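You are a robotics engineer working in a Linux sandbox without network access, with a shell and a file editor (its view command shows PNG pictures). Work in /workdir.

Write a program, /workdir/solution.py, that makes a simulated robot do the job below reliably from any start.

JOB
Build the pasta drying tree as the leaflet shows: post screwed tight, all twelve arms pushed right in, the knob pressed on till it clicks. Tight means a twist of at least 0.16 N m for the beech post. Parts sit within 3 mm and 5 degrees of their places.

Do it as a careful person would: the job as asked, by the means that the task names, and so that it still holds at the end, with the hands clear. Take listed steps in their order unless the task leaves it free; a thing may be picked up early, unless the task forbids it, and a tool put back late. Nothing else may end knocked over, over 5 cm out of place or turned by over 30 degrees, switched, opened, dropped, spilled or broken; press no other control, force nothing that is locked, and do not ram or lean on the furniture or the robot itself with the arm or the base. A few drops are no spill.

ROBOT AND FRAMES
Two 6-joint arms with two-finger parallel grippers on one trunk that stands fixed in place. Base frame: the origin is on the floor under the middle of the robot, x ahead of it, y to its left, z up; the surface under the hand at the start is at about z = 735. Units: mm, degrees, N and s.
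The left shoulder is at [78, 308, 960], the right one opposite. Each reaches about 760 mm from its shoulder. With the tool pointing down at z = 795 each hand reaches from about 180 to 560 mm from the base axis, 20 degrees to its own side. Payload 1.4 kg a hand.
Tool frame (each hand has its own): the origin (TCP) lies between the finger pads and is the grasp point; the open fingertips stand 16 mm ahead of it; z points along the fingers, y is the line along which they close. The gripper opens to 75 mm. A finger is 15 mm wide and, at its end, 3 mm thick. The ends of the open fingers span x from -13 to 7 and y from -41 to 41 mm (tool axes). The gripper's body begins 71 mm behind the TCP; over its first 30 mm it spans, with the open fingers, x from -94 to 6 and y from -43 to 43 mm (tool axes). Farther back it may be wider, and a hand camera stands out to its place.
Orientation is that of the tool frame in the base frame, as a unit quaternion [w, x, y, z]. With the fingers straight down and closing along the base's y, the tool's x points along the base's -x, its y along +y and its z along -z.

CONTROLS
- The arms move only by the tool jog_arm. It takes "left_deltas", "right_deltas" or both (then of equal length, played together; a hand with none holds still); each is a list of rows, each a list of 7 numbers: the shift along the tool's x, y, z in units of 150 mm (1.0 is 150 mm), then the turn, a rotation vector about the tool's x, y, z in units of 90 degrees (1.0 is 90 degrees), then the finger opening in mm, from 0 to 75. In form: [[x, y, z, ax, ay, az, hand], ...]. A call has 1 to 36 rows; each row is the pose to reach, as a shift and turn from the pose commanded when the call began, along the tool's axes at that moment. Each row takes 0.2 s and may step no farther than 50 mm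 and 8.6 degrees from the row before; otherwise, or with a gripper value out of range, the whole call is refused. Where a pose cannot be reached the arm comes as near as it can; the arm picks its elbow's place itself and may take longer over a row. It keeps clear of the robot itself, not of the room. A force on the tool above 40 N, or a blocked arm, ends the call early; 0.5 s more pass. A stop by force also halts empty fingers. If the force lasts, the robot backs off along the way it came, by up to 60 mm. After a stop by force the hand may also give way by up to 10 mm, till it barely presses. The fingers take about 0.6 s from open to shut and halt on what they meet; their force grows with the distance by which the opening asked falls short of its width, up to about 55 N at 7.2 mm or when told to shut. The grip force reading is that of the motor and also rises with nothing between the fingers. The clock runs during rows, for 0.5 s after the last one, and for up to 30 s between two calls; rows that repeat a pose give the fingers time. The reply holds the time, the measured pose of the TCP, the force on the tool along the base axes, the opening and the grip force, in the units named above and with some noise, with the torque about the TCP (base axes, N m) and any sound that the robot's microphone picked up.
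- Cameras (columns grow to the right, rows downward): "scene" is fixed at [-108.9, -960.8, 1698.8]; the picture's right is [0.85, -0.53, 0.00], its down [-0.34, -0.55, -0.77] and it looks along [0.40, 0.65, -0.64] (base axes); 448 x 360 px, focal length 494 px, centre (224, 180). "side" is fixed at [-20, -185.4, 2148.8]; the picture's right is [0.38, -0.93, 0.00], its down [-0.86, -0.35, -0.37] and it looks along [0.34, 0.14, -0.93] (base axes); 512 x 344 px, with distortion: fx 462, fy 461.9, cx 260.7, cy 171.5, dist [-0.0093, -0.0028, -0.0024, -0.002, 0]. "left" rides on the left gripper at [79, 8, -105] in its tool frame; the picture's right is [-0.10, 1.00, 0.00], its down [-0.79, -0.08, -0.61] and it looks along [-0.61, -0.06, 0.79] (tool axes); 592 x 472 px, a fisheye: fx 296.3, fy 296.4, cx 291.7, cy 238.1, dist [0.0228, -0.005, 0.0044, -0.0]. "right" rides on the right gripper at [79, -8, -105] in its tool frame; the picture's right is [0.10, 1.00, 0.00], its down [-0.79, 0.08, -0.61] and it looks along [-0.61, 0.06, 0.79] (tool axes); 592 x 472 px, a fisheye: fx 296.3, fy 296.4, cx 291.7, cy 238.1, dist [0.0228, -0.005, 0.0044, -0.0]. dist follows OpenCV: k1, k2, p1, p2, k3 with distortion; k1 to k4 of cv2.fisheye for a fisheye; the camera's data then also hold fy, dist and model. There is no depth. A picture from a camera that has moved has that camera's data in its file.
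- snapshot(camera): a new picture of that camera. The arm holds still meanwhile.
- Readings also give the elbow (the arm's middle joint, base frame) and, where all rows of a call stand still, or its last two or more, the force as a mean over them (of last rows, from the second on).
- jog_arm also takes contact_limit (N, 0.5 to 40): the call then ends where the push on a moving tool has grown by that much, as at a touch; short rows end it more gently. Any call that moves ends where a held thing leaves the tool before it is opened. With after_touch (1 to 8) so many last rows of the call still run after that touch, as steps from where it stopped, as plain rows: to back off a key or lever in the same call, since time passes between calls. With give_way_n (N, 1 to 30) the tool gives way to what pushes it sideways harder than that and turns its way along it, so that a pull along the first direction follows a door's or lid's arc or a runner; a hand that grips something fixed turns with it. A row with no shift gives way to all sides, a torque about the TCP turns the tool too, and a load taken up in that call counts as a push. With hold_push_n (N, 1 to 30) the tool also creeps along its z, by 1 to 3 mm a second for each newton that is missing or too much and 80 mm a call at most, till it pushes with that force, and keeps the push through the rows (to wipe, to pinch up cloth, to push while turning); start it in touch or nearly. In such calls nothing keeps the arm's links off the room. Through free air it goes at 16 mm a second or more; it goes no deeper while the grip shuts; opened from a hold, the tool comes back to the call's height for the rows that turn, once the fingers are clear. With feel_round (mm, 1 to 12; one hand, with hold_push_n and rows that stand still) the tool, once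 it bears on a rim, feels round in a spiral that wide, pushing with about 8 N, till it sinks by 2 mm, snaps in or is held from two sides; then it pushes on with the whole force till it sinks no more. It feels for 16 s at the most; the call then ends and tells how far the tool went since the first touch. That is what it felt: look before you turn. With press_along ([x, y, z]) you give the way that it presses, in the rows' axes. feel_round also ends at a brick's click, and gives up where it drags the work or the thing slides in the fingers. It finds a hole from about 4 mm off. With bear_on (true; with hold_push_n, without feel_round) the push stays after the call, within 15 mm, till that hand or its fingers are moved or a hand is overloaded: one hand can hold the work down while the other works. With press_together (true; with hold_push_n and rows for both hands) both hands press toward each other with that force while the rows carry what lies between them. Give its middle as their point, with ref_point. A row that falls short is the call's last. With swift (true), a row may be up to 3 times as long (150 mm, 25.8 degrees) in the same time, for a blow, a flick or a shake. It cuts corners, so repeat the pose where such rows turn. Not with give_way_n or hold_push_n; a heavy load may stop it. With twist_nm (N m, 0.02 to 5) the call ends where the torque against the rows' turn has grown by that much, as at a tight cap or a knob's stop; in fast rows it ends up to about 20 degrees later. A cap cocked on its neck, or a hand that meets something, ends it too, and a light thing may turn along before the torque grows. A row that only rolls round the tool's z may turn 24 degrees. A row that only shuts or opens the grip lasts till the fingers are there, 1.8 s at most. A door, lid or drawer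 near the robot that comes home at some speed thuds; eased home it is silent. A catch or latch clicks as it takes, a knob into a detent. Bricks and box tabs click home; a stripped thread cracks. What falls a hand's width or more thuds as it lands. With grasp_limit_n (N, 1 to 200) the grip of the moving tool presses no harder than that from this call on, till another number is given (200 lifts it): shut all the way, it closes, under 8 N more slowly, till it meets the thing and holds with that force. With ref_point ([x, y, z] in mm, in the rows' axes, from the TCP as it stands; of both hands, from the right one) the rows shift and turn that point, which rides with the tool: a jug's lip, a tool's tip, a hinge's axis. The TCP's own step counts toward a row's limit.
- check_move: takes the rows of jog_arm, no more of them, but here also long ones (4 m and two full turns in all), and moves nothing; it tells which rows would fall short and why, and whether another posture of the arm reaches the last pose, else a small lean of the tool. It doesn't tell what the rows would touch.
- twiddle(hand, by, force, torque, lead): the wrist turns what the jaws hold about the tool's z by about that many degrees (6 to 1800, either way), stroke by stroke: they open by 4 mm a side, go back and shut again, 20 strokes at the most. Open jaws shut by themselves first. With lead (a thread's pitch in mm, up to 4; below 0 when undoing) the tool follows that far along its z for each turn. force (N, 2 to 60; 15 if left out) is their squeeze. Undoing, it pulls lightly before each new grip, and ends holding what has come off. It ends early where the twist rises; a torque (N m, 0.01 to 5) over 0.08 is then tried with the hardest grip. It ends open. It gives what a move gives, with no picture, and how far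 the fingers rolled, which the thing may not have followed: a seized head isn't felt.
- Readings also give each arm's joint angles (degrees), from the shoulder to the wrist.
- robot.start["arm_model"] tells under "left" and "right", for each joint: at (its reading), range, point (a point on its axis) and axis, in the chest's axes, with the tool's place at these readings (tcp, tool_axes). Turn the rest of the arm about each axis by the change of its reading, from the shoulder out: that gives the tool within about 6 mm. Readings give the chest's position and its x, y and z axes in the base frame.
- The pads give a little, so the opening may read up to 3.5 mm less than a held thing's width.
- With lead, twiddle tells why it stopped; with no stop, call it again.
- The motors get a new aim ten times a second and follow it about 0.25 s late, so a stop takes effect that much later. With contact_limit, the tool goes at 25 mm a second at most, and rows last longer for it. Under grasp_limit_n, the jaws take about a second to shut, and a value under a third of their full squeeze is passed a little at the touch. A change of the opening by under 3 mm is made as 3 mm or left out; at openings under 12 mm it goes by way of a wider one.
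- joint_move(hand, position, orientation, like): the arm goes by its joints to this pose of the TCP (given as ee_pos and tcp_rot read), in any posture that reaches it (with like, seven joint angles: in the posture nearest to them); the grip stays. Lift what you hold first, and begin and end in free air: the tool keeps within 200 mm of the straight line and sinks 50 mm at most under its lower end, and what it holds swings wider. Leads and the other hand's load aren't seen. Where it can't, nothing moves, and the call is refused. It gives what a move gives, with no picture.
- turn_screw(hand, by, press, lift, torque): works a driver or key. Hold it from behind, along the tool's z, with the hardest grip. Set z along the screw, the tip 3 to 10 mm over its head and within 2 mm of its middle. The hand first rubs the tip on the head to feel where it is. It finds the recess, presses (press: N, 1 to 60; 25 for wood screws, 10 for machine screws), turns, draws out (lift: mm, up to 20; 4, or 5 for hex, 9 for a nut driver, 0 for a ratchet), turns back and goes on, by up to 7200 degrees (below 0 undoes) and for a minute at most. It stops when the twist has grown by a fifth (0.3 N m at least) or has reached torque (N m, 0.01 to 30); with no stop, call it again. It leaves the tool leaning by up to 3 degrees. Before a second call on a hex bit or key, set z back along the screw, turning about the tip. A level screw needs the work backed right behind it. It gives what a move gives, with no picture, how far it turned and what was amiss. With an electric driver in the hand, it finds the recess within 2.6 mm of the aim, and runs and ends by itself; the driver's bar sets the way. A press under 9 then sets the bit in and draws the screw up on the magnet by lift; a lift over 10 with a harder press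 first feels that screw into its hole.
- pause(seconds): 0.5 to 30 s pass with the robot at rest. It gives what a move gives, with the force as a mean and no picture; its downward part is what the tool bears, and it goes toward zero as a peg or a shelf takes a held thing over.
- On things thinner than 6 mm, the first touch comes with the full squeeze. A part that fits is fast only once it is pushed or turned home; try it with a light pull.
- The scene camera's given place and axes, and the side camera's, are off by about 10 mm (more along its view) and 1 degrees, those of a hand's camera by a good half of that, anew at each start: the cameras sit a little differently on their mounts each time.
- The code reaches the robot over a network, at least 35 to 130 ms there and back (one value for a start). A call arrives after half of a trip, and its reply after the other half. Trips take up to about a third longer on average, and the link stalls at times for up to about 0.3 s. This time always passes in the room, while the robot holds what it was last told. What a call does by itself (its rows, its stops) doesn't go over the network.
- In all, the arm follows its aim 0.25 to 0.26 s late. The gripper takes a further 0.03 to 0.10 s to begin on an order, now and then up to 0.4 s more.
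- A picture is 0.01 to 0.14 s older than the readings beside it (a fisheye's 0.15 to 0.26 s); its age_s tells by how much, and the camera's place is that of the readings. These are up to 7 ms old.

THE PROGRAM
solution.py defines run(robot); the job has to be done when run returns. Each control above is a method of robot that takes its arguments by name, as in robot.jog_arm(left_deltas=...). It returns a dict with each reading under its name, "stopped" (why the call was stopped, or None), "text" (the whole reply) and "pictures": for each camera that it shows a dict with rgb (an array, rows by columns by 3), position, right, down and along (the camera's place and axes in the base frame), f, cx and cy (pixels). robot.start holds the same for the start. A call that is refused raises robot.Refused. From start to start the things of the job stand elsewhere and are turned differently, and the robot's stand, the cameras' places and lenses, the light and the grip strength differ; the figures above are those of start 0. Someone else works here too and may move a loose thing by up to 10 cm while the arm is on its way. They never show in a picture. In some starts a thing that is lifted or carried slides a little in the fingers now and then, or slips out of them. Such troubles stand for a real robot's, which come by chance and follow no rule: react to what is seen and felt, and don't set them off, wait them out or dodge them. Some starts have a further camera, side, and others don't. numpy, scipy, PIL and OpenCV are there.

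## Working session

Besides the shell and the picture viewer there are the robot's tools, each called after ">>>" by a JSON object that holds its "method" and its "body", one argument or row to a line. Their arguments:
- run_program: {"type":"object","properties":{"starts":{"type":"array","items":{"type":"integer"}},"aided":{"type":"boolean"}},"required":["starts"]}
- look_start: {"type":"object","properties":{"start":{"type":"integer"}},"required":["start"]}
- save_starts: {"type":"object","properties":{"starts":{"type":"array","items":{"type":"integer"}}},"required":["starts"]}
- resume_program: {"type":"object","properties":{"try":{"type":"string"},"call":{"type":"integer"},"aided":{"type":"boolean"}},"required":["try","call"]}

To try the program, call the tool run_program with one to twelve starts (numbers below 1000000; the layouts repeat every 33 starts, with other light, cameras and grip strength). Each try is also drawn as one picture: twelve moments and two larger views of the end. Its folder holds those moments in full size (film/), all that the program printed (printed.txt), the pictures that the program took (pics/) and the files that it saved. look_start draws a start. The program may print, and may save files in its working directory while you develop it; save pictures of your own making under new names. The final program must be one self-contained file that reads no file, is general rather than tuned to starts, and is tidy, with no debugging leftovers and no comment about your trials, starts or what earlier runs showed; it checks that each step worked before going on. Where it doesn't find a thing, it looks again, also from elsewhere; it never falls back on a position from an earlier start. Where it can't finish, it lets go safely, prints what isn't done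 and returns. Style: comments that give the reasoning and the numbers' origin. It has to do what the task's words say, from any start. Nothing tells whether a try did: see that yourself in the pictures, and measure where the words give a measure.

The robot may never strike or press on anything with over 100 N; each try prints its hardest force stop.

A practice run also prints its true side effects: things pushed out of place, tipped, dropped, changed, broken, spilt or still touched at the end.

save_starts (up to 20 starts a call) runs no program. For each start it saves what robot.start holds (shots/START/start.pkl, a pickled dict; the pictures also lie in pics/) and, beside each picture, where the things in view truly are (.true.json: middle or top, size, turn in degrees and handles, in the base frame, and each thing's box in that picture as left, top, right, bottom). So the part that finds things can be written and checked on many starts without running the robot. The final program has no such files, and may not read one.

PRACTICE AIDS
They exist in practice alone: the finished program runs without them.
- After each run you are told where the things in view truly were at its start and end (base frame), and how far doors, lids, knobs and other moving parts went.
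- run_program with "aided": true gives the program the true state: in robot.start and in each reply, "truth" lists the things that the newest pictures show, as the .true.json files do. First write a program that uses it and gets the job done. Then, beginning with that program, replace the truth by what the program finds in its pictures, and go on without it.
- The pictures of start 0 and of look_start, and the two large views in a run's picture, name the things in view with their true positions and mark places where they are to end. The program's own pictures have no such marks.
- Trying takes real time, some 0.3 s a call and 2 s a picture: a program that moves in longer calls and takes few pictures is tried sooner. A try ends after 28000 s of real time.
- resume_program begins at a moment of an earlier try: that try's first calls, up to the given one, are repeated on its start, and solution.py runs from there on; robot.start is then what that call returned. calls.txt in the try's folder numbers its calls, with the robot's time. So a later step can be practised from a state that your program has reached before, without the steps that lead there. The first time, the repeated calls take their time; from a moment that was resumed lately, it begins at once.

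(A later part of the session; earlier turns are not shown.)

```bash
cd /workdir; W=170 ./lg.sh 020_start30 40 150 'route|viewpoint|see . dowel|see . rack|review' | grep -vE "play r.*w 7[45]" | head -150
```

```text
[40] TRUTH marbl[396,90,752,-14,0] beech[393,397,920,-175,2] red t[281,-160,757,-89,0]
[40] see r foot n=86 share=0.99 m=0 res=0.17 [-1.91 -0.82 0.18 -0.06 -0.1 0. 0.] off [-0.8 -0. 0.7]
[41] play r rows=13 t=73.0 at [257.3 -447.5 1042.7] lag [-2.2 -0.2 0.6 -0.1 0.2 -0.6] F [1.2 -1.1 0.] w 25.0 
[42] play l rows=11 t=75.9 at [387.2 89.1 929.4] lag [3.6 -0.2 5.9 -0.2 -1.6 1.] F [-2.4 2.5 -3.2] w 43.5 
[43] TRUTH marbl[396,90,752,-14,0] beech[388,89,913,-171,1] red t[281,-160,757,-89,0]
[43] see l post n=66 share=0.64 m=4 res=0.20 [0.67 0.19 1.1 0.14 -0.34 0.2 -0.21] held off [0.4 1. -0.6]
[43] see l post n=67 share=0.63 m=3 res=0.19 [0.77 0.21 1.13 0.15 -0.41 0.22 -0.21] held off [0.3 1. -0.6]
[43] see l post n=67 share=0.61 m=3 res=0.18 [0.83 0.23 1.14 0.16 -0.43 0.21 -0.21] held off [0.4 1. -0.6]
[45] TRUTH marbl[396,90,752,-14,0] beech[389,89,913,-171,1] red t[281,-160,757,-89,0]
[45] see r foot n=88 share=0.84 m=2 res=0.26 [1.32 0.04 1.38 0.06 -0.22 -0.03 0.02] off [-1. 0.2 1.8]
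[45] see r post n=61 share=0.78 m=7 res=0.22 [-0.25 -2.81 -0.57 -0.17 -0.62 -0.12 0.06] held off [-1.6 -2.2 -1.4]
[45] see r post n=61 share=0.76 m=3 res=0.19 [-0.2 -2.82 -0.54 -0.13 -0.66 -0.12 0.06] held off [-1.6 -2.3 -1.4]
[45] see r post n=61 share=0.78 m=2 res=0.19 [-0.19 -2.82 -0.54 -0.13 -0.67 -0.09 0.06] held off [-1.6 -2.3 -1.4]
[45] post off [7.57 2.73 -4.73 -0.16 -0.69 0.]
[46] play l rows=6 t=81.7 at [392.5 88.8 925.1] lag [3.3 1.6 5. -0.1 -1.1 1.] F [-0.9 -0.1 -1.5] w 43.3 
[48] TRUTH marbl[396,90,752,-14,0] beech[395,92,909,-171,1] red t[281,-160,757,-89,0]
[48] see r foot n=85 share=0.87 m=4 res=0.20 [2.77 0.3 2.37 0.28 -0.22 -0.26 -0.] off [0.7 0.5 3.]
[48] see r post n=87 share=0.49 m=13 res=0.30 [-1.55 1.82 -1.82 0.23 0.2 0.14 0.11] held off [-1.2 -0.1 -3.3]
[48] see r post n=88 share=0.47 m=2 res=0.27 [-2.18 -0.28 -2.02 -0.36 0.49 0.12 -0.04] held off [-1.2 -0.9 -3.5]
[48] see r post n=88 share=0.47 m=1 res=0.29 [-2.19 -0.33 -2.02 -0.37 0.5 0.12 -0.04] held off [-1.2 -0.9 -3.5]
[48] post off [-1.58 -0.63 -7.37 -0.11 0.4 -0.]
[49] play l rows=3 t=86.6 at [392.1 89.8 918.5] lag [3.3 0.1 4.2 -0.7 -1.4 0.6] F [-0.4 1.9 -1.8] w 43.3 
[50] TRUTH marbl[396,90,752,-14,0] beech[395,92,903,-170,1] red t[281,-160,757,-89,0]
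[50] see r foot n=82 share=0.85 m=1 res=0.16 [-0.18 -0.25 -0.1 -0.02 0.07 -0.02 -0.] off [-2. -0. 0.5]
[50] see r post n=91 share=0.42 m=11 res=0.30 [-1.54 1.68 -1.4 0.06 0. 0.26 0.05] held off [-2.2 0.4 -3.2]
[50] see r post n=89 share=0.38 m=1 res=0.23 [-1.97 -0.21 -1.33 -0.17 0.07 0.2 -0.05] held off [-2.4 -1. -3.1]
[50] see r post n=94 share=0.38 m=0 res=0.17 [-2.17 -0.95 -1.21 -0.18 0.3 0.05 0.04] held off [-2.1 -1.7 -3.]
[50] post off [0.45 -1.67 -1.09 -0.46 -0.28 0.]
[51] play l rows=2 t=88.0 at [392.4 89.8 916.3] lag [2.7 -0.4 5.3 -0.7 -1.1 0.8] F [-0.4 -0.7 -1.3] w 43.3 
[52] TRUTH marbl[396,90,752,-14,0] beech[395,92,900,-170,0] red t[281,-160,757,-89,0]
[52] see r foot n=83 share=0.83 m=0 res=0.15 [0.02 -0.12 0.08 -0.01 0.02 -0.01 -0.] off [-1.8 0.1 0.7]
[52] see r post n=93 share=0.43 m=16 res=0.31 [-1.89 1.82 -1.24 0.54 0.36 0.07 0.21] held off [-1.3 -0.6 -2.2]
[52] see r post n=96 share=0.41 m=1 res=0.26 [-2.7 -0.93 -1.15 -0.11 0.64 -0.01 0.08] held off [-1.5 -2. -2.1]
[52] see r post n=96 share=0.41 m=1 res=0.25 [-2.71 -0.98 -1.16 -0.11 0.64 -0.01 0.07] held off [-1.5 -2. -2.1]
[52] post off [-1.27 -0.48 1.11 0.03 0.3 0.]
[53] play l rows=3 t=89.5 at [392.7 88.9 918.] lag [1.8 -0. 4.8 -0.6 -1.1 0.5] F [-1.5 1.3 -2.5] w 43.3 
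[54] TRUTH marbl[396,90,752,-14,0] beech[395,91,902,-170,0] red t[281,-160,757,-89,0]
[54] see r foot n=85 share=0.86 m=0 res=0.20 [0.07 -0.03 0.08 -0. -0.01 -0.01 0.] off [-1.7 0.1 0.7]
[54] see r post n=96 share=0.44 m=16 res=0.28 [-2.05 2.35 -1.33 0.44 0.33 0.17 0.17] held off [-1.2 0.2 -2.6]
[54] see r post n=95 share=0.42 m=1 res=0.22 [-2.76 -0.18 -1.33 -0.2 0.51 0.11 -0.02] held off [-1.5 -0.9 -2.6]
[54] see r post n=94 share=0.42 m=1 res=0.21 [-2.78 -0.25 -1.32 -0.19 0.51 0.1 -0.02] held off [-1.5 -1. -2.6]
[54] post off [-1.04 0.67 -0.52 0.13 0.06 0.]
[56] play l rows=36 t=101.9 at [392.6 94.4 910.] lag [-6.8 3.7 -13.5 1.9 3.1 -0.6] F [3. -0.3 -1.1] w 43.5 
[57] play l rows=15 t=105.5 at [397.6 91.7 910.2] lag [-2.1 6.2 -9.6 2.1 1.5 1.] F [-2.2 -1.5 7.1] w 43.3 
[58] play l rows=5 t=107.2 at [400.2 88.6 917.7] lag [0.3 -3.4 8. -1.9 -1.1 -1.2] F [0.9 -0.8 -3.6] w 43.3 
[58] rise 7.54
[59] play l rows=5 t=108.8 at [396.3 93.4 928.6] lag [1.3 -1.7 6.6 -0.9 -0.8 -0.5] F [0.5 -0.2 -5.3] w 43.3 
[60] play l rows=17 t=113.1 at [388.5 87.8 930.] lag [3.4 1.4 4.4 -0.4 -1.7 1.2] F [-1.2 0.7 -2.1] w 43.3 
[61] TRUTH marbl[396,90,752,-14,0] beech[391,90,914,-171,2] red t[281,-160,757,-89,0]
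[61] see l post n=71 share=0.59 m=7 res=0.21 [-0.85 0.47 -0.11 0.16 0.47 -0.28 -0.3] held off [-1.7 -1.3 -0.9]
[61] see l post n=73 share=0.60 m=8 res=0.23 [-1.35 0.35 -0.21 0.09 0.83 -0.34 -0.33] held off [-1.5 -1.2 -1.]
[61] see l post n=70 share=0.63 m=9 res=0.22 [-1.38 0.39 -0.25 0.11 0.9 -0.42 -0.34] held off [-1.3 -1.2 -1.]
[63] see r foot n=88 share=0.83 m=1 res=0.22 [0.86 -0.2 0.6 -0.05 -0.19 -0.02 0.] off [-1. -0. 1.3]
[63] see r post n=61 share=0.76 m=0 res=0.21 [0.17 0.36 0.05 0.08 0.01 0. -0.01] held off [-1. -1.9 -1.]
[63] see r post n=61 share=0.76 m=0 res=0.20 [0.17 0.36 0.06 0.08 0.02 0. -0.01] held off [-1. -1.9 -1.]
[63] see r post n=61 share=0.76 m=0 res=0.21 [0.19 0.33 0.06 0.07 0.01 0. -0.01] held off [-1. -2. -1.]
[63] post off [7.91 1.21 -5.85 -0.4 -1.66 0.01]
[64] play l rows=8 t=119.3 at [392.1 89.8 923.] lag [3.4 1.9 5.6 -0.4 -1.7 1.] F [-1.6 2.3 -1.9] w 43.3 
[66] TRUTH marbl[396,90,752,-14,0] beech[395,92,907,-171,1] red t[281,-160,757,-89,0]
[66] see r foot n=85 share=0.84 m=1 res=0.19 [0.1 0.91 0.91 0.14 -0. 0.04 -0.03] off [-1.7 1. 1.6]
[66] see r post n=89 share=0.41 m=14 res=0.33 [-1.82 1.26 -1.33 0.13 0.03 0.62 0.12] held off [-2.1 0. -2.6]
[66] see r post n=89 share=0.40 m=1 res=0.23 [-2.28 -0.54 -1.38 -0.21 0.08 0.42 -0.02] held off [-2.4 -1. -2.6]
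[66] see r post n=89 share=0.40 m=1 res=0.24 [-2.28 -0.58 -1.37 -0.18 0.06 0.42 -0.03] held off [-2.5 -1.1 -2.6]
[66] post off [-0.32 -1.1 -5.51 -0.1 -0.06 0.]
[67] play l rows=3 t=124.0 at [392.2 90.2 917.5] lag [2.8 0.7 5.6 -0.4 -1.6 1.] F [0. 1.9 -1.9] w 43.3 
[68] TRUTH marbl[396,90,752,-14,0] beech[395,92,902,-171,1] red t[281,-160,757,-89,0]
[68] see r foot n=85 share=0.88 m=0 res=0.23 [0. 0.12 0.02 0.02 0.04 -0.01 -0.01] off [-1.8 0.3 0.8]
[68] see r post n=90 share=0.45 m=13 res=0.27 [-2.06 1.43 -0.16 0.01 0.04 0.51 0.12] held off [-2.2 0.6 -1.8]
[68] see r post n=89 share=0.45 m=1 res=0.15 [-2.84 -1.32 0.02 -0.5 0.34 0.23 -0.] held off [-2.4 -1. -1.7]
[68] see r post n=90 share=0.42 m=1 res=0.17 [-2.84 -1.33 0.02 -0.5 0.34 0.24 -0.01] held off [-2.4 -1. -1.7]
[68] post off [-0.58 -1.1 -0.08 -0.02 0.04 -0.]
[69] play l rows=2 t=125.3 at [391.9 89.5 918.1] lag [2.6 0.3 5. -0.6 -1.6 0.9] F [-0.7 1.8 -1.6] w 43.3 
[70] see r foot n=85 share=0.90 m=0 res=0.19 [0.1 0.09 0.08 -0. -0.01 -0. -0.02] off [-1.7 0.2 0.8]
[70] see r post n=91 share=0.42 m=8 res=0.17 [-1.69 1.35 -0.2 0.1 0.07 0.25 0.09] held off [-2.1 -0.3 -1.3]
[70] see r post n=93 share=0.37 m=1 res=0.17 [-2.18 -0.12 -1.84 -0.05 0.3 0.33 -0.01] held off [-2.1 -1.4 -3.]
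[70] see r post n=91 share=0.41 m=1 res=0.12 [-2.22 -0.87 -0.13 -0.4 0.23 0.28 -0.04] held off [-2.3 -1.4 -1.3]
[70] post off [-0.26 -0.79 -0.63 -0.16 0.01 -0.]
[71] play l rows=2 t=126.7 at [391.8 89.1 917.8] lag [2.5 0.3 4.6 -0.6 -1.5 0.9] F [0.4 0.9 -1.8] w 43.3 
[72] TRUTH marbl[396,90,752,-14,0] beech[395,92,902,-171,0] red t[281,-160,757,-89,0]
[72] see r foot n=85 share=0.89 m=0 res=0.18 [-0.04 -0.02 0.09 -0. 0.01 -0. 0.] off [-1.8 0.1 0.8]
[72] see r post n=90 share=0.38 m=7 res=0.18 [-1.57 1.59 -0.02 0.1 0.09 0.3 0.04] held off [-2. -0.5 -1.4]
[72] see r post n=91 share=0.40 m=1 res=0.14 [-2.14 -0.4 0.05 -0.36 0.39 0.07 -0.04] held off [-1.9 -1.4 -1.3]
[72] see r post n=91 share=0.39 m=1 res=0.12 [-2.1 -0.33 0.03 -0.35 0.33 0.13 -0.05] held off [-2. -1.4 -1.4]
[72] post off [-0.42 0.01 -0.39 0.01 0.12 0.]
[74] play l rows=36 t=139.0 at [396.6 94.2 909.1] lag [-9.6 4.6 -17.4 2.4 4. -0.7] F [0.9 -0.2 5.8] w 43.3 
[75] play l rows=16 t=143.0 at [399.9 89.9 908.9] lag [-3.2 8.9 -14.9 4. 2.5 1.9] F [-2. -1. 7.7] w 43.3 
[76] play l rows=5 t=144.7 at [402. 85.8 916.2] lag [0.5 -2.3 8.3 -1.8 -1.2 -1.1] F [0.3 0. -2.3] w 43.3 
[76] rise 7.34
[77] play l rows=5 t=146.3 at [399.2 90.1 927.9] lag [0.7 -0.2 5.9 -0.7 -0.8 -0.1] F [0.4 -0.9 -3.5] w 43.3 
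[78] play l rows=15 t=150.1 at [388.6 88.3 929.1] lag [3.1 0.8 5.4 -0.6 -2. 1.1] F [1. -1.9 -1.1] w 43.3 
[79] TRUTH marbl[396,90,752,-14,0] beech[392,91,912,-172,2] red t[281,-160,757,-89,0]
[79] see l post n=69 share=0.65 m=4 res=0.15 [0.71 0.36 -0.52 0.07 -0.21 -0.95 -0.19] held off [-2.1 -1.5 -0.5]
[79] see l post n=69 share=0.65 m=4 res=0.16 [0.68 0.35 -0.52 0.07 -0.2 -0.96 -0.18] held off [-2.1 -1.5 -0.5]
[79] see l post n=69 share=0.65 m=4 res=0.15 [0.69 0.35 -0.53 0.07 -0.19 -0.97 -0.18] held off [-2.1 -1.5 -0.5]
[81] TRUTH marbl[396,90,752,-14,0] beech[391,91,912,-172,2] red t[281,-160,757,-89,0]
[81] see r foot n=88 share=0.82 m=1 res=0.26 [0.62 0.05 0.61 0.04 -0.17 0.02 0.02] off [-1.2 0.2 1.3]
[81] see r post n=61 share=0.78 m=2 res=0.18 [0.83 0.12 -0.4 0.01 -0.36 0.04 -0.01] held off [-0.6 -1.9 -1.6]
[81] see r post n=61 share=0.78 m=0 res=0.22 [0.85 0.14 -0.41 0.04 -0.38 -0. -0.01] held off [-0.6 -2. -1.6]
[81] see r post n=61 share=0.78 m=0 res=0.22 [0.86 0.12 -0.4 0.04 -0.39 -0. -0.01] held off [-0.6 -2. -1.6]
[81] post off [6.41 -0.07 -3.38 -0.54 -1.2 0.01]
[82] play l rows=6 t=155.8 at [391.1 88.1 925.3] lag [4. 2.5 5.8 -0. -1.6 1.1] F [-0.3 0. -0.9] w 43.3 
[84] TRUTH marbl[396,90,752,-14,0] beech[394,91,909,-172,0] red t[281,-160,757,-89,0]
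[84] see r foot n=83 share=0.88 m=1 res=0.14 [0.5 -0.05 0.5 0.11 0.05 -0.1 0.01] off [-1.3 0. 1.3]
[84] see r post n=89 share=0.42 m=14 res=0.29 [-1.68 1.45 -1.37 0.05 -0. 0.23 0.08] held off [-2. -0.2 -3.2]
[84] see r post n=88 share=0.45 m=2 res=0.27 [-1.97 -0.11 -1.39 -0.09 -0.13 0.16 -0.07] held off [-2.6 -1.4 -3.2]
[84] see r post n=88 share=0.45 m=1 res=0.28 [-1.99 -0.2 -1.38 -0.08 -0.14 0.15 -0.07] held off [-2.6 -1.5 -3.2]
[84] post off [0.45 1.18 -6.88 0.25 0.07 0.]
[85] play l rows=3 t=161.0 at [392. 89.6 918.9] lag [3.7 1.6 5.3 -0. -1.3 1.] F [-0.4 -0.5 -0.6] w 43.3 
[86] TRUTH marbl[396,90,752,-14,0] beech[395,91,903,-172,0] red t[281,-160,757,-89,0]
[86] see r foot n=83 share=0.86 m=0 res=0.17 [-0.02 0.04 0.16 0.01 0.02 -0. -0.01] off [-1.8 0.1 1.]
[86] see r post n=91 share=0.44 m=12 res=0.31 [-1.81 1.23 -0. -0.04 0.03 0.22 0.08] held off [-2.1 0.9 -1.8]
[86] see r post n=92 share=0.43 m=1 res=0.21 [-2.36 -0.55 -1.09 -0.15 0.16 0.17 -0.03] held off [-2.4 -0.6 -2.9]
[86] see r post n=90 share=0.42 m=1 res=0.26 [-2.38 -0.66 -0.9 -0.22 0.15 0.17 -0.05] held off [-2.4 -0.6 -2.7]
[86] post off [-1.05 -0.21 -0.86 0.14 0.3 0.]
[87] play l rows=2 t=162.3 at [392.1 89.5 918.5] lag [3.4 1. 4.7 -0.4 -1.5 0.9] F [-1.6 1.8 -2.9] w 43.3 
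[88] TRUTH marbl[396,90,752,-14,0] beech[395,92,902,-172,1] red t[281,-160,757,-89,0]
[88] see r foot n=85 share=0.86 m=0 res=0.18 [0. 0.12 0.12 0.02 0.01 0. 0.] off [-1.8 0.2 0.9]
[88] see r post n=98 share=0.41 m=20 res=0.32 [-1.81 1.54 -1.71 0.11 0.02 0.26 0.09] held off [-2.1 0. -2.9]
[88] see r post n=94 share=0.42 m=2 res=0.23 [-2.16 -0.26 -1.85 -0.06 -0.05 0.2 -0.06] held off [-2.7 -1.4 -3.]
[88] see r post n=94 share=0.42 m=1 res=0.24 [-2.17 -0.29 -1.84 -0.05 -0.06 0.19 -0.07] held off [-2.7 -1.5 -3.]
[88] post off [-0.01 -1.41 -0.51 -0.37 -0.16 0.]
[89] play l rows=2 t=163.6 at [392.3 89.2 918.2] lag [2.8 0.9 4.6 -0.5 -1.6 0.8] F [0.1 0.2 -1.9] w 43.3 
[90] TRUTH marbl[396,90,752,-14,0] beech[395,91,902,-171,1] red t[281,-160,757,-89,0]
[90] see r foot n=85 share=0.84 m=0 res=0.16 [0.09 0.01 0.05 0. 0. -0.01 -0.01] off [-1.7 0.1 0.8]
[90] see r post n=95 share=0.42 m=23 res=0.32 [-1.98 1.41 -1.69 0.03 -0.06 0.25 0.07] held off [-2.3 0.7 -3.2]
[90] see r post n=92 share=0.39 m=2 res=0.24 [-2.37 -0.36 -1.56 0.05 -0.12 0.12 -0.06] held off [-2.8 -1.1 -3.1]
[90] see r post n=92 share=0.39 m=1 res=0.24 [-2.39 -0.44 -1.56 0.07 -0.13 0.11 -0.07] held off [-2.9 -1.2 -3.1]
[90] post off [-0.4 -0.56 -0.18 -0.15 -0.07 0.]
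[92] play l rows=36 t=175.6 at [395.7 93.5 909.9] lag [-8.7 4.9 -16.9 3. 3.7 -1.1] F [1.3 -1.9 3.6] w 43.5 
[93] play l rows=19 t=180.1 at [398.3 89.6 909.3] lag [-0.8 9.4 -17.2 4.8 1.8 2.2] F [-2.5 -1.8 8.6] w 43.5 
[94] play l rows=5 t=181.8 at [400.7 86.5 917.5] lag [0.2 -3. 7.4 -1.8 -0.9 -1.] F [-2.3 -0.5 -2.5] w 43.5 
[94] rise 8.24
[95] play l rows=5 t=183.4 at [397. 91.2 928.4] lag [1.3 -1.5 5.8 -0.9 -0.8 -0.3] F [0.1 -0.7 -5.1] w 43.5 
[95] MISHAP Traceback (most recent call last):
[96] play l rows=5 t=185.1 at [395.6 92.5 957.9] lag [1.4 -1.3 5.5 -0.8 -1. -0.3] F [0.5 -1.4 -4.3] w 43.5 
[97] play l rows=13 t=188.4 at [258.9 438.3 1036.9] lag [-2.4 -1.4 2.1 -0.1 0.6 0.4] F [-0.1 -1.1 -4.5] w 43.5 
[98] play l rows=5 t=190.1 at [282. 319.6 1049.6] lag [-2.3 0.5 1. 0.2 0.5 0.] F [-2.2 -0.6 -4.2] w 43.5 
[99] TRUTH marbl[396,90,752,-14,0] beech[269,317,1042,160,68] red t[281,-160,757,-89,0]
[100] see r fingers n=65 share=1.00 m=0 res=0.10 [0.04 0.01 -0.07 0.03 0.02 0.02 0.02] 
[101] play l rows=9 t=192.9 at [435.9 242.8 1038.9] lag [2. -1.7 2.4 -0.3 -0.7 0.3] F [-3.8 0.6 -5.9] w 43.5 
[102] TRUTH marbl[396,90,752,-14,0] beech[436,228,1030,-153,66] red t[281,-160,757,-89,0]
[103] see r fingers n=63 share=0.98 m=0 res=0.09 [0.03 0.01 0.01 0.01 -0.01 -0.02 0.02] 
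[104] play l rows=10 t=196.0 at [340.7 140.7 1037.1] lag [0.6 -1.1 2.5 -0.3 -0.4 -0.4] F [0.8 -0.2 -3.5] w 43.5 
[105] TRUTH marbl[396,90,752,-14,0] beech[331,147,1026,134,56] red t[281,-160,757,-89,0]
[106] see r fingers n=71 share=0.99 m=1 res=0.11 [0.07 0.03 0.01 -0.02 -0.02 0.03 0.] 
[107] play l rows=10 t=199.0 at [404.2 358.8 1036.5] lag [1.2 1.6 2. 0.3 -0.4 -0.5] F [-2.1 0.3 -4.] w 43.5 
[108] TRUTH marbl[396,90,752,-14,0] beech[403,374,1028,101,68] red t[281,-160,757,-89,0]
[109] see r fingers n=71 share=1.00 m=0 res=0.09 [0.01 0.02 -0.04 -0.02 -0.02 -0.01 -0.] 
[109] see l foot n=63 share=0.94 m=1 res=0.11 [0.38 -0.13 -0.75 0.1 0.05 0.01 -0.06] off [-1.4 -0.1 0.]
[109] see l knob n=26 share=0.96 m=0 res=0.19 [-0.41 1.05 -0.39 0.03 0.23 -0.03 -0.04] off [-1. -0.5 -0.5]
```

```bash
cd /workdir; W=170 ./lg.sh 020_start30 110 175 'route|viewpoint|see |review' | grep -vE "play r.*w 7[45]" | head -70; grep "post plan" runs/020_*/dbg.txt | cut -c1-100;  grep -h " rise" runs/020_*/dbg.txt | tr '\n' ' '
```

```text
[111] play l rows=14 t=207.6 at [389.7 88.2 928.3] lag [3.2 -0.1 6.5 -0.4 -2. 1.] F [0. -1.8 -2.1] w 43.5 
[112] TRUTH marbl[396,90,752,-14,0] beech[390,89,912,-172,6] red t[281,-160,757,-89,0]
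[114] post off [18.1 4.04 -3.59 0.86 -5.65 -0.]
[115] play l rows=16 t=215.3 at [394.4 89. 925.3] lag [1.9 0.8 5.9 -0.2 -1.6 1.1] F [-0.4 -1.1 -0.8] w 43.5 
[117] TRUTH marbl[396,90,752,-14,0] beech[396,92,909,-171,0] red t[281,-160,757,-89,0]
[117] post off [-1.33 0.52 -7.19 0.4 0.16 0.]
[118] play l rows=3 t=220.3 at [393.1 88.8 918.3] lag [2.3 0.5 5.7 -0.5 -1.7 1.1] F [0.3 0.7 -3.4] w 43.5 
[119] TRUTH marbl[396,90,752,-14,0] beech[395,92,902,-171,1] red t[281,-160,757,-89,0]
[119] post off [0.34 -0.95 -0.37 -0.31 -0.04 -0.]
[120] play l rows=2 t=221.7 at [393.4 88.3 918.3] lag [2.3 0.7 5.4 -0.6 -1.6 1.] F [-0.3 -0.5 -1.5] w 43.5 
[121] TRUTH marbl[396,90,752,-14,0] beech[395,91,902,-171,1] red t[281,-160,757,-89,0]
[121] post off [-0.29 -0.06 -0.33 -0.11 0.09 -0.]
[122] play l rows=2 t=223.0 at [393.3 88.4 918.2] lag [2.2 0.9 5.2 -0.7 -1.5 1.] F [-0.3 -0.5 -0.4] w 43.5 
[123] post off [-0.28 -0.09 -0.23 -0.1 0.09 -0.]
[125] play l rows=36 t=235.3 at [395.7 94.1 910.6] lag [-6.8 3.6 -13.8 1.8 3. -0.4] F [0.8 -0.7 0.7] w 43.5 
[126] play l rows=16 t=239.1 at [400.7 91.8 910.1] lag [-2.5 5.1 -10.7 2.7 1.7 1.] F [-2. -0.3 6.8] w 43.5 
[127] play l rows=5 t=240.8 at [403.7 88.5 918.5] lag [-0.7 -2.5 7.1 -1.6 -0.8 -1.] F [-1.7 -0.3 -3.3] w 43.5 
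[127] rise 8.46
[128] play l rows=5 t=242.6 at [399.8 93.5 929.3] lag [0.9 -1.7 5.8 -0.9 -0.7 -0.5] F [-0.7 -0.5 -3.3] w 43.5 
[129] play l rows=15 t=246.6 at [391.7 86.7 930.5] lag [1.6 1.8 4.5 -0.2 -1.6 0.9] F [0.1 -1.4 -1.] w 43.5 
[130] TRUTH marbl[396,90,752,-14,0] beech[392,88,915,-172,3] red t[281,-160,757,-89,0]
[132] TRUTH marbl[396,90,752,-14,0] beech[392,89,915,-172,3] red t[281,-160,757,-89,0]
[132] post off [9.29 3.98 -5.87 0.36 -2.82 0.]
[133] play l rows=11 t=253.3 at [392.3 89.9 923.4] lag [2.7 1.5 5.7 -0.1 -2. 1.3] F [-0.3 -0.4 -1.9] w 43.5 
[135] TRUTH marbl[396,90,752,-14,0] beech[393,93,907,-172,1] red t[281,-160,757,-89,0]
[135] post off [2.47 -1.71 -5.44 -0.06 -0.6 0.]
[136] play l rows=4 t=260.3 at [393.8 89.8 918.8] lag [2. 0.2 4.9 -0.5 -1.8 1.1] F [0.2 0.9 -0.9] w 43.5 
[137] TRUTH marbl[396,90,752,-14,0] beech[395,93,903,-172,1] red t[281,-160,757,-89,0]
[137] post off [-1.06 -1.54 -1.02 -0.19 0.21 -0.]
[138] play l rows=2 t=261.7 at [393.3 89. 917.1] lag [2. -0.1 5.6 -0.6 -1.5 1.2] F [0.1 0.3 -0.5] w 43.5 
[139] TRUTH marbl[396,90,752,-14,0] beech[395,92,901,-172,1] red t[281,-160,757,-89,0]
[139] post off [-0.82 -0.71 0.69 -0.16 0.3 -0.]
[140] play l rows=3 t=263.3 at [393.4 88.8 917.4] lag [1.9 -0.3 6. -0.8 -1.3 1.1] F [-0.7 3.1 -1.9] w 43.5 
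[141] post off [-0.83 -0.57 0.37 -0.18 0.26 -0.]
[143] play l rows=36 t=275.3 at [398.9 92.8 909.8] lag [-9.8 3.6 -19.8 2.3 4.4 -1.] F [1.4 -0.1 3.] w 43.5 
[144] play l rows=12 t=278.4 at [402. 90.9 910.6] lag [-6.1 4.7 -13.6 2. 4.6 1.4] F [-1. -2.6 3.8] w 43.5 
[145] play l rows=5 t=280.1 at [404.8 88.9 918.] lag [2. -2.6 8.3 -1.2 -2.3 -1.2] F [1.1 0.3 -3.3] w 43.5 
[145] rise 7.41
[146] play l rows=6 t=281.9 at [400.2 91.8 929.9] lag [1.7 -1. 5.7 -0.5 -1. -0.3] F [-0.2 -0.6 -4.] w 43.5 
[147] play l rows=14 t=285.5 at [391.9 88.9 928.9] lag [1.4 -0.2 5.9 -0.8 -1.7 1.2] F [0.3 -0.4 -1.5] w 43.5 
[148] TRUTH marbl[396,90,752,-14,0] beech[392,91,913,-172,4] red t[281,-160,757,-89,0]
[150] post off [10.49 0.26 -4.2 -0.19 -3.23 0.02]
[151] play l rows=12 t=292.5 at [393.7 89.4 924.9] lag [1.7 0. 5.6 -0.4 -1.6 0.9] F [-0.4 -1. -1.2] w 43.5 
[153] TRUTH marbl[396,90,752,-14,0] beech[395,93,909,-171,1] red t[281,-160,757,-89,0]
[153] post off [1.31 -2.05 -6.36 0.04 -0.24 -0.]
[154] play l rows=3 t=297.8 at [393.9 89.3 918.4] lag [1.8 -0.7 5.4 -0.7 -1.9 1.] F [-1. 2.2 -1.] w 43.5 
[155] TRUTH marbl[396,90,752,-14,0] beech[395,91,903,-171,1] red t[281,-160,757,-89,0]
[155] post off [0.93 -1.11 -0.51 -0.21 -0.31 0.]
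[157] play l rows=36 t=310.1 at [393.8 89.4 907.6] lag [-3.1 5.4 -11.8 1.8 2.4 -0.2] F [-3.8 -2.8 3.6] w 43.5 
[158] play l rows=19 t=314.5 at [405.2 91.3 907.3] lag [-6.3 2.6 -13.9 2.3 0.8 -0.5] F [2. 1.5 11.3] w 43.5 
[159] play l rows=5 t=316.2 at [406.9 91. 910.1] lag [3.3 -3.7 12.7 -1.6 -3.9 -1.8] F [-1.9 4.1 -5.] w 43.5 
[159] rise 2.81
[160] play l rows=2 t=317.3 at [406.2 91.3 908.2] lag [-1.1 0.1 -0.9 0. -0.1 -0.1] F [-0.6 4.1 4.9] w 43.5 
[160] CHECKPOINT screw_post0
[161] play l rows=17 t=321.4 at [405.5 86.3 845.5] lag [-0.3 0.3 -0.2 0.1 -0.1 0.4] F [-1.6 3.1 1.5] w 72.4 
[163] TRUTH marbl[407,91,752,-29,0] beech[407,91,892,91,0] red t[281,-160,757,-89,0]
[164] play l rows=21 t=331.0 at [401.9 93.4 844.5] lag [-4.6 -1.4 0.1 -0.7 0.4 -1.8] F [1.1 -0.9 1.5] w 43.6 {'grasp_limit_n': 30.0} 
[164] twist [-0.07 0.29 0.07]
[165] play l rows=16 t=334.9 at [400.7 89. 845.7] lag [-1. 0.4 -0.1 0.2 -0.2 0.7] F [-0.5 0.9 0.8] w 71.6 
[166] TRUTH marbl[403,89,752,-32,0] beech[403,89,892,-7,0] red t[281,-160,757,-89,0]
[167] play l rows=21 t=341.1 at [401.2 93. 844.9] lag [-4.3 -2. -0.3 -0.4 0.4 -1.5] F [-1.1 1.4 1.4] w 43.3 {'grasp_limit_n': 30.0} 
[167] twist [-0.05 0.12 0.05]
[168] play l rows=16 t=345.0 at [399.1 88.3 845.7] lag [-0.2 0.3 -0.2 0.2 0.2 0.4] F [-1. 2.8 0.3] w 72.3 
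[169] TRUTH marbl[402,89,752,-33,0] beech[402,89,891,-106,0] red t[281,-160,757,-89,0]
[170] play l rows=21 t=351.1 at [400. 93.1 844.1] lag [-3. -1.7 0.4 -0.4 0.3 -1.2] F [-0.5 0.4 0.2] w 43.7 {'grasp_limit_n': 30.0} 
[170] twist [-0.12 0.05 0.03]
[171] play l rows=16 t=355.1 at [397.4 88.8 846.] lag [0.2 -0. -0.6 0. -0.1 0.5] F [-0.3 2.7 2.] w 71.7 
[172] TRUTH marbl[401,89,752,-33,0] beech[401,89,890,156,0] red t[281,-160,757,-89,0]
[173] play l rows=21 t=361.5 at [399.4 92. 845.3] lag [-2.4 -0.4 -0.8 -0.4 0.1 -0.9] F [-1.7 0.2 1.9] w 43.3 {'grasp_limit_n': 30.0} 
[173] twist [-0.05 0.03 0.15]
runs/020_start16/dbg.txt:[37] post plan 76.46 ('right', (95, 19.0, 100))
runs/020_start17/dbg.txt:[25] post plan 70.54 ('right', (95, 19.0, 110))
runs/020_start18/dbg.txt:[36] post plan 70.5 ('right', (95, 19.0, 110))
runs/020_start20/dbg.txt:[34] post plan 40 None
runs/020_start20/dbg.txt:[45] post plan 77.95 ('left', (95, 19.0, 110))
runs/020_start25/dbg.txt:[35] post plan 74.98 ('left', (80, 19.0, 100))
runs/020_start27/dbg.txt:[35] post plan 40 None
runs/020_start27/dbg.txt:[46] post plan 77.94 ('left', (95, 19.0, 110))
runs/020_start30/dbg.txt:[24] post plan 73.0 ('left', (140, 19.0, 110))
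runs/020_start34/dbg.txt:[25] post plan 76.38 ('right', (95, 19.0, 100))
runs/020_start41/dbg.txt:[54] post plan 53.48 ('left', (185, 5.0, 100))
runs/020_start43/dbg.txt:[31] post plan 73.43 ('left', (140, 19.0, 110))
runs/020_start55/dbg.txt:[36] post plan 76.42 ('right', (95, 19.0, 100))
runs/020_start56/dbg.txt:[34] post plan 71.8 ('left', (125, 5.0, 110))
[68] rise 3.09 [57] rise 2.22 [69] rise 8.26 [83] rise 3.16 [77] rise 2.85 [64] rise 8.98 [78] rise 3.28 [76] rise 3.77 [58] rise 7.54 [76] rise 7.34 [94] rise 8.24 [127] rise 8.46 [145] rise 7.41 [159] rise 2.81 [57] rise 2.41 [86] rise 1.57 [61] rise 3.37 [65] rise 2.86 [65] rise 2.09 
```

```bash
cd /workdir; grep -vE "^(calls|\s*$)" runs/020_start25/printed.txt | head -20; W=160 ./lg.sh 020_start25 205 225 'route|viewpoint|see . rack|review' | cut -c1-160 | grep -vE "see . dowel n=.{1,2} .*\] off" | head -70
```

```text
Trouble: the arm sits badly in the left hand.
Trouble: no way to move the dowel.
Trouble: no way to move the dowel.
Trouble: an arm does not go right in.
Trouble: the arm sits badly in the left hand.
Trouble: the dowel is not where it was.
[205] TRUTH marbl[362,-39,752,62,0] dowel[331,64,885,-74,17] dowel[381,38,857,-104,13] dowel[343,-116,857,76,13] dowel[393,-141,882,107,17] beech[362,-39,884,77
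[205] see l tree n=123 share=0.94 m=3 res=0.21 [-0.49 -0.53 -0.33 0.14 0.04 -0.04 -0.12] off [0. 0.1 -0.1]
[205] tip left [0.36 0.92 12.36] [True, True]
[206] see r tree n=99 share=0.95 m=3 res=0.24 [-0.61 1. 0. -0.06 -0.08 0.11 -0.01] off [-0.3 1.6 0.3]
[206] tip right [0.4 -0.45 11.15] [True, True]
[206] CHECKPOINT lined1
[207] play l rows=3 t=397.4 at [324.2 84.5 897.] lag [-0.9 0.5 -1.4 0.1 0.2 0.3] F [-1.6 1.1 -0.4] w 10.6 
[207] play r rows=3 t=397.4 at [399.1 -165.5 891.8] lag [-0.4 0.1 1. -0.4 -0.2 -0.3] F [1.9 -0.5 -2.] w 10.9 
[207] tip left [-5.23 -2.55 5.75] -8
[207] tip right [-4.48 1.11 9.92] -8
[208] play l rows=3 t=398.6 at [322.7 83.1 894.9] lag [-0.6 0.7 -0.9 0.2 0.2 0.2] F [-2.1 2.2 -0.2] w 10.6 
[208] play r rows=3 t=398.6 at [397. -161.2 891.2] lag [0. 0.4 0.7 -0.3 0. 0.] F [2.1 0.2 -1.8] w 10.9 
[208] tip left [-2.73 -0.36 4.9] -5
[208] tip right [-3.07 0.65 5.19] -5
[209] play l rows=2 t=399.7 at [322.8 83. 895.] lag [-0.1 0.1 -0.4 0.2 0.2 0.] F [-0.6 1.5 -0.9] w 10.6 
[209] play r rows=2 t=399.7 at [398.7 -160.6 892.] lag [-1.5 1. -0.4 0. 0. 0.2] F [-2. -0.3 -1.3] w 10.9 
[209] tip left [-2.8 -0.46 4.78] -4
[209] tip right [-3.13 2.38 5.09] -4
[210] play r rows=2 t=400.7 at [396.1 -160.6 889.2] lag [-0.4 1.7 1.3 0.3 -0.2 0.1] F [3. 0.1 -0.1] w 10.9 
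[210] tip right [-1.5 -1.4 4.38] -4
[211] play r rows=2 t=401.8 at [398. -159.9 891.2] lag [-1.3 1.7 1. 0.5 -0.2 0.1] F [0. 0.5 -0.5] w 10.9 
[211] tip right [-2.8 1.27 4.23] -4
[212] play r rows=2 t=402.8 at [396.3 -159.8 890.8] lag [-0.5 1.6 1.2 0.7 -0.2 -0.] F [2.7 0. 0.1] w 10.9 
[212] tip right [-2.97 -0.46 3.68] -4
[213] play r rows=2 t=403.8 at [396.4 -160.1 890.5] lag [0.2 1.8 1.6 0.6 -0.3 -0.] F [2.2 -0.6 -0.2] w 10.9 
[213] tip right [-3.25 -0.14 3.97] -4
[213] crept
[214] play l rows=6 t=405.7 at [324.2 78.5 892.5] lag [1.8 -5.6 2.4 -1.1 -0.4 -0.1] F [-2.7 3.9 -0.1] w 10.6 
[214] play r rows=6 t=405.7 at [395.3 -153.6 890.] lag [-0.9 5.1 2.5 1.3 -0.2 0.1] F [1. -0.5 0.3] w 10.9 
[214] tip left [2.2 0.96 0.4] 6
[214] tip right [-0.88 0.21 -2.54] 6
[215] play r rows=4 t=407.1 at [392.5 -144.9 888.7] lag [-0.4 4.5 2.6 1.2 -0.1 0.2] F [2.9 0.6 -0.8] w 10.9 
[215] tip right [-1.16 0.04 -11.75] 11
[216] play r rows=3 t=408.4 at [391.6 -141.4 888.6] lag [-0.3 5.1 2.7 1.1 -0. 0.1] F [1.2 -2.2 -0.8] w 10.9 
[216] tip right [-1.04 -0.14 -15.39] 16
[217] play r rows=2 t=409.4 at [391. -140.6 888.] lag [-2.2 7.6 1.4 1.6 0.5 0.7] F [0.5 -4.9 1.8] w 10.9 
[218] play l rows=23 t=414.7 at [322.4 78.1 893.8] lag [3.7 -4.8 4.3 -1.4 -0.9 -0.3] F [1.2 -0.4 -0.7] w 10.6 
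[218] tip left [-1.46 1.89 0.35] felt
[218] entered
[219] play l rows=4 t=416.2 at [319.4 93.6 891.2] lag [1. -0.6 1.1 0. -0.3 -0.2] F [0.9 -1.7 0.5] w 10.6 
[220] play l rows=11 t=419.1 at [255.2 438.4 1039.5] lag [-1.2 1.4 1.3 -0.1 0.3 0.5] F [-2. -0.1 -1.5] w 10.6 
[221] TRUTH marbl[362,-39,752,62,0] dowel[273,446,1021,31,28] dowel[381,38,857,-104,14] dowel[343,-116,857,75,14] dowel[385,-115,883,107,17] beech[362,-39,884,7
[221] see l dowel n=50 share=0.32 m=1 res=0.13 [-0.02 -0.11 0.37 0.03 -0.03 0.04 0.09] held off [-2.4 1.1 -1.6]
[221] see l dowel n=56 share=0.37 m=6 res=0.38 [-8.44 -5.27 -8.17 -3.07 5. -0.08 0.09] held off [-7.2 -1.7 -3.8]
[221] see l dowel n=45 share=0.42 m=4 res=0.23 [3.46 1.9 -22.71 -4.21 6.87 -0.1 -0.] held off [6.2 6.5 -16.]
[221] MISHAP Traceback (most recent call last):
[222] play r rows=5 t=421.0 at [402.2 -174.6 888.5] lag [-1.1 0.6 -0.5 0.2 0.2 -0.] F [1.9 0.3 -0.4] w 10.9 
[223] play l rows=10 t=423.8 at [329.8 423.8 786.2] lag [-0.2 0.6 -1.1 0.5 0. 0.2] F [-0.2 0.7 2.] w 10.6 
[224] play l rows=9 t=426.3 at [328.5 425.3 751.1] lag [0.6 -0.3 -2.6 -0. -0.1 0.1] F [-0.9 -3. 12.] w 10.6 
[225] play l rows=10 t=429.1 at [327.3 388.3 798.] lag [0.7 1.1 1.2 0.4 -0.2 0.2] F [0.7 1.1 -1.6] w 28.7 
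```

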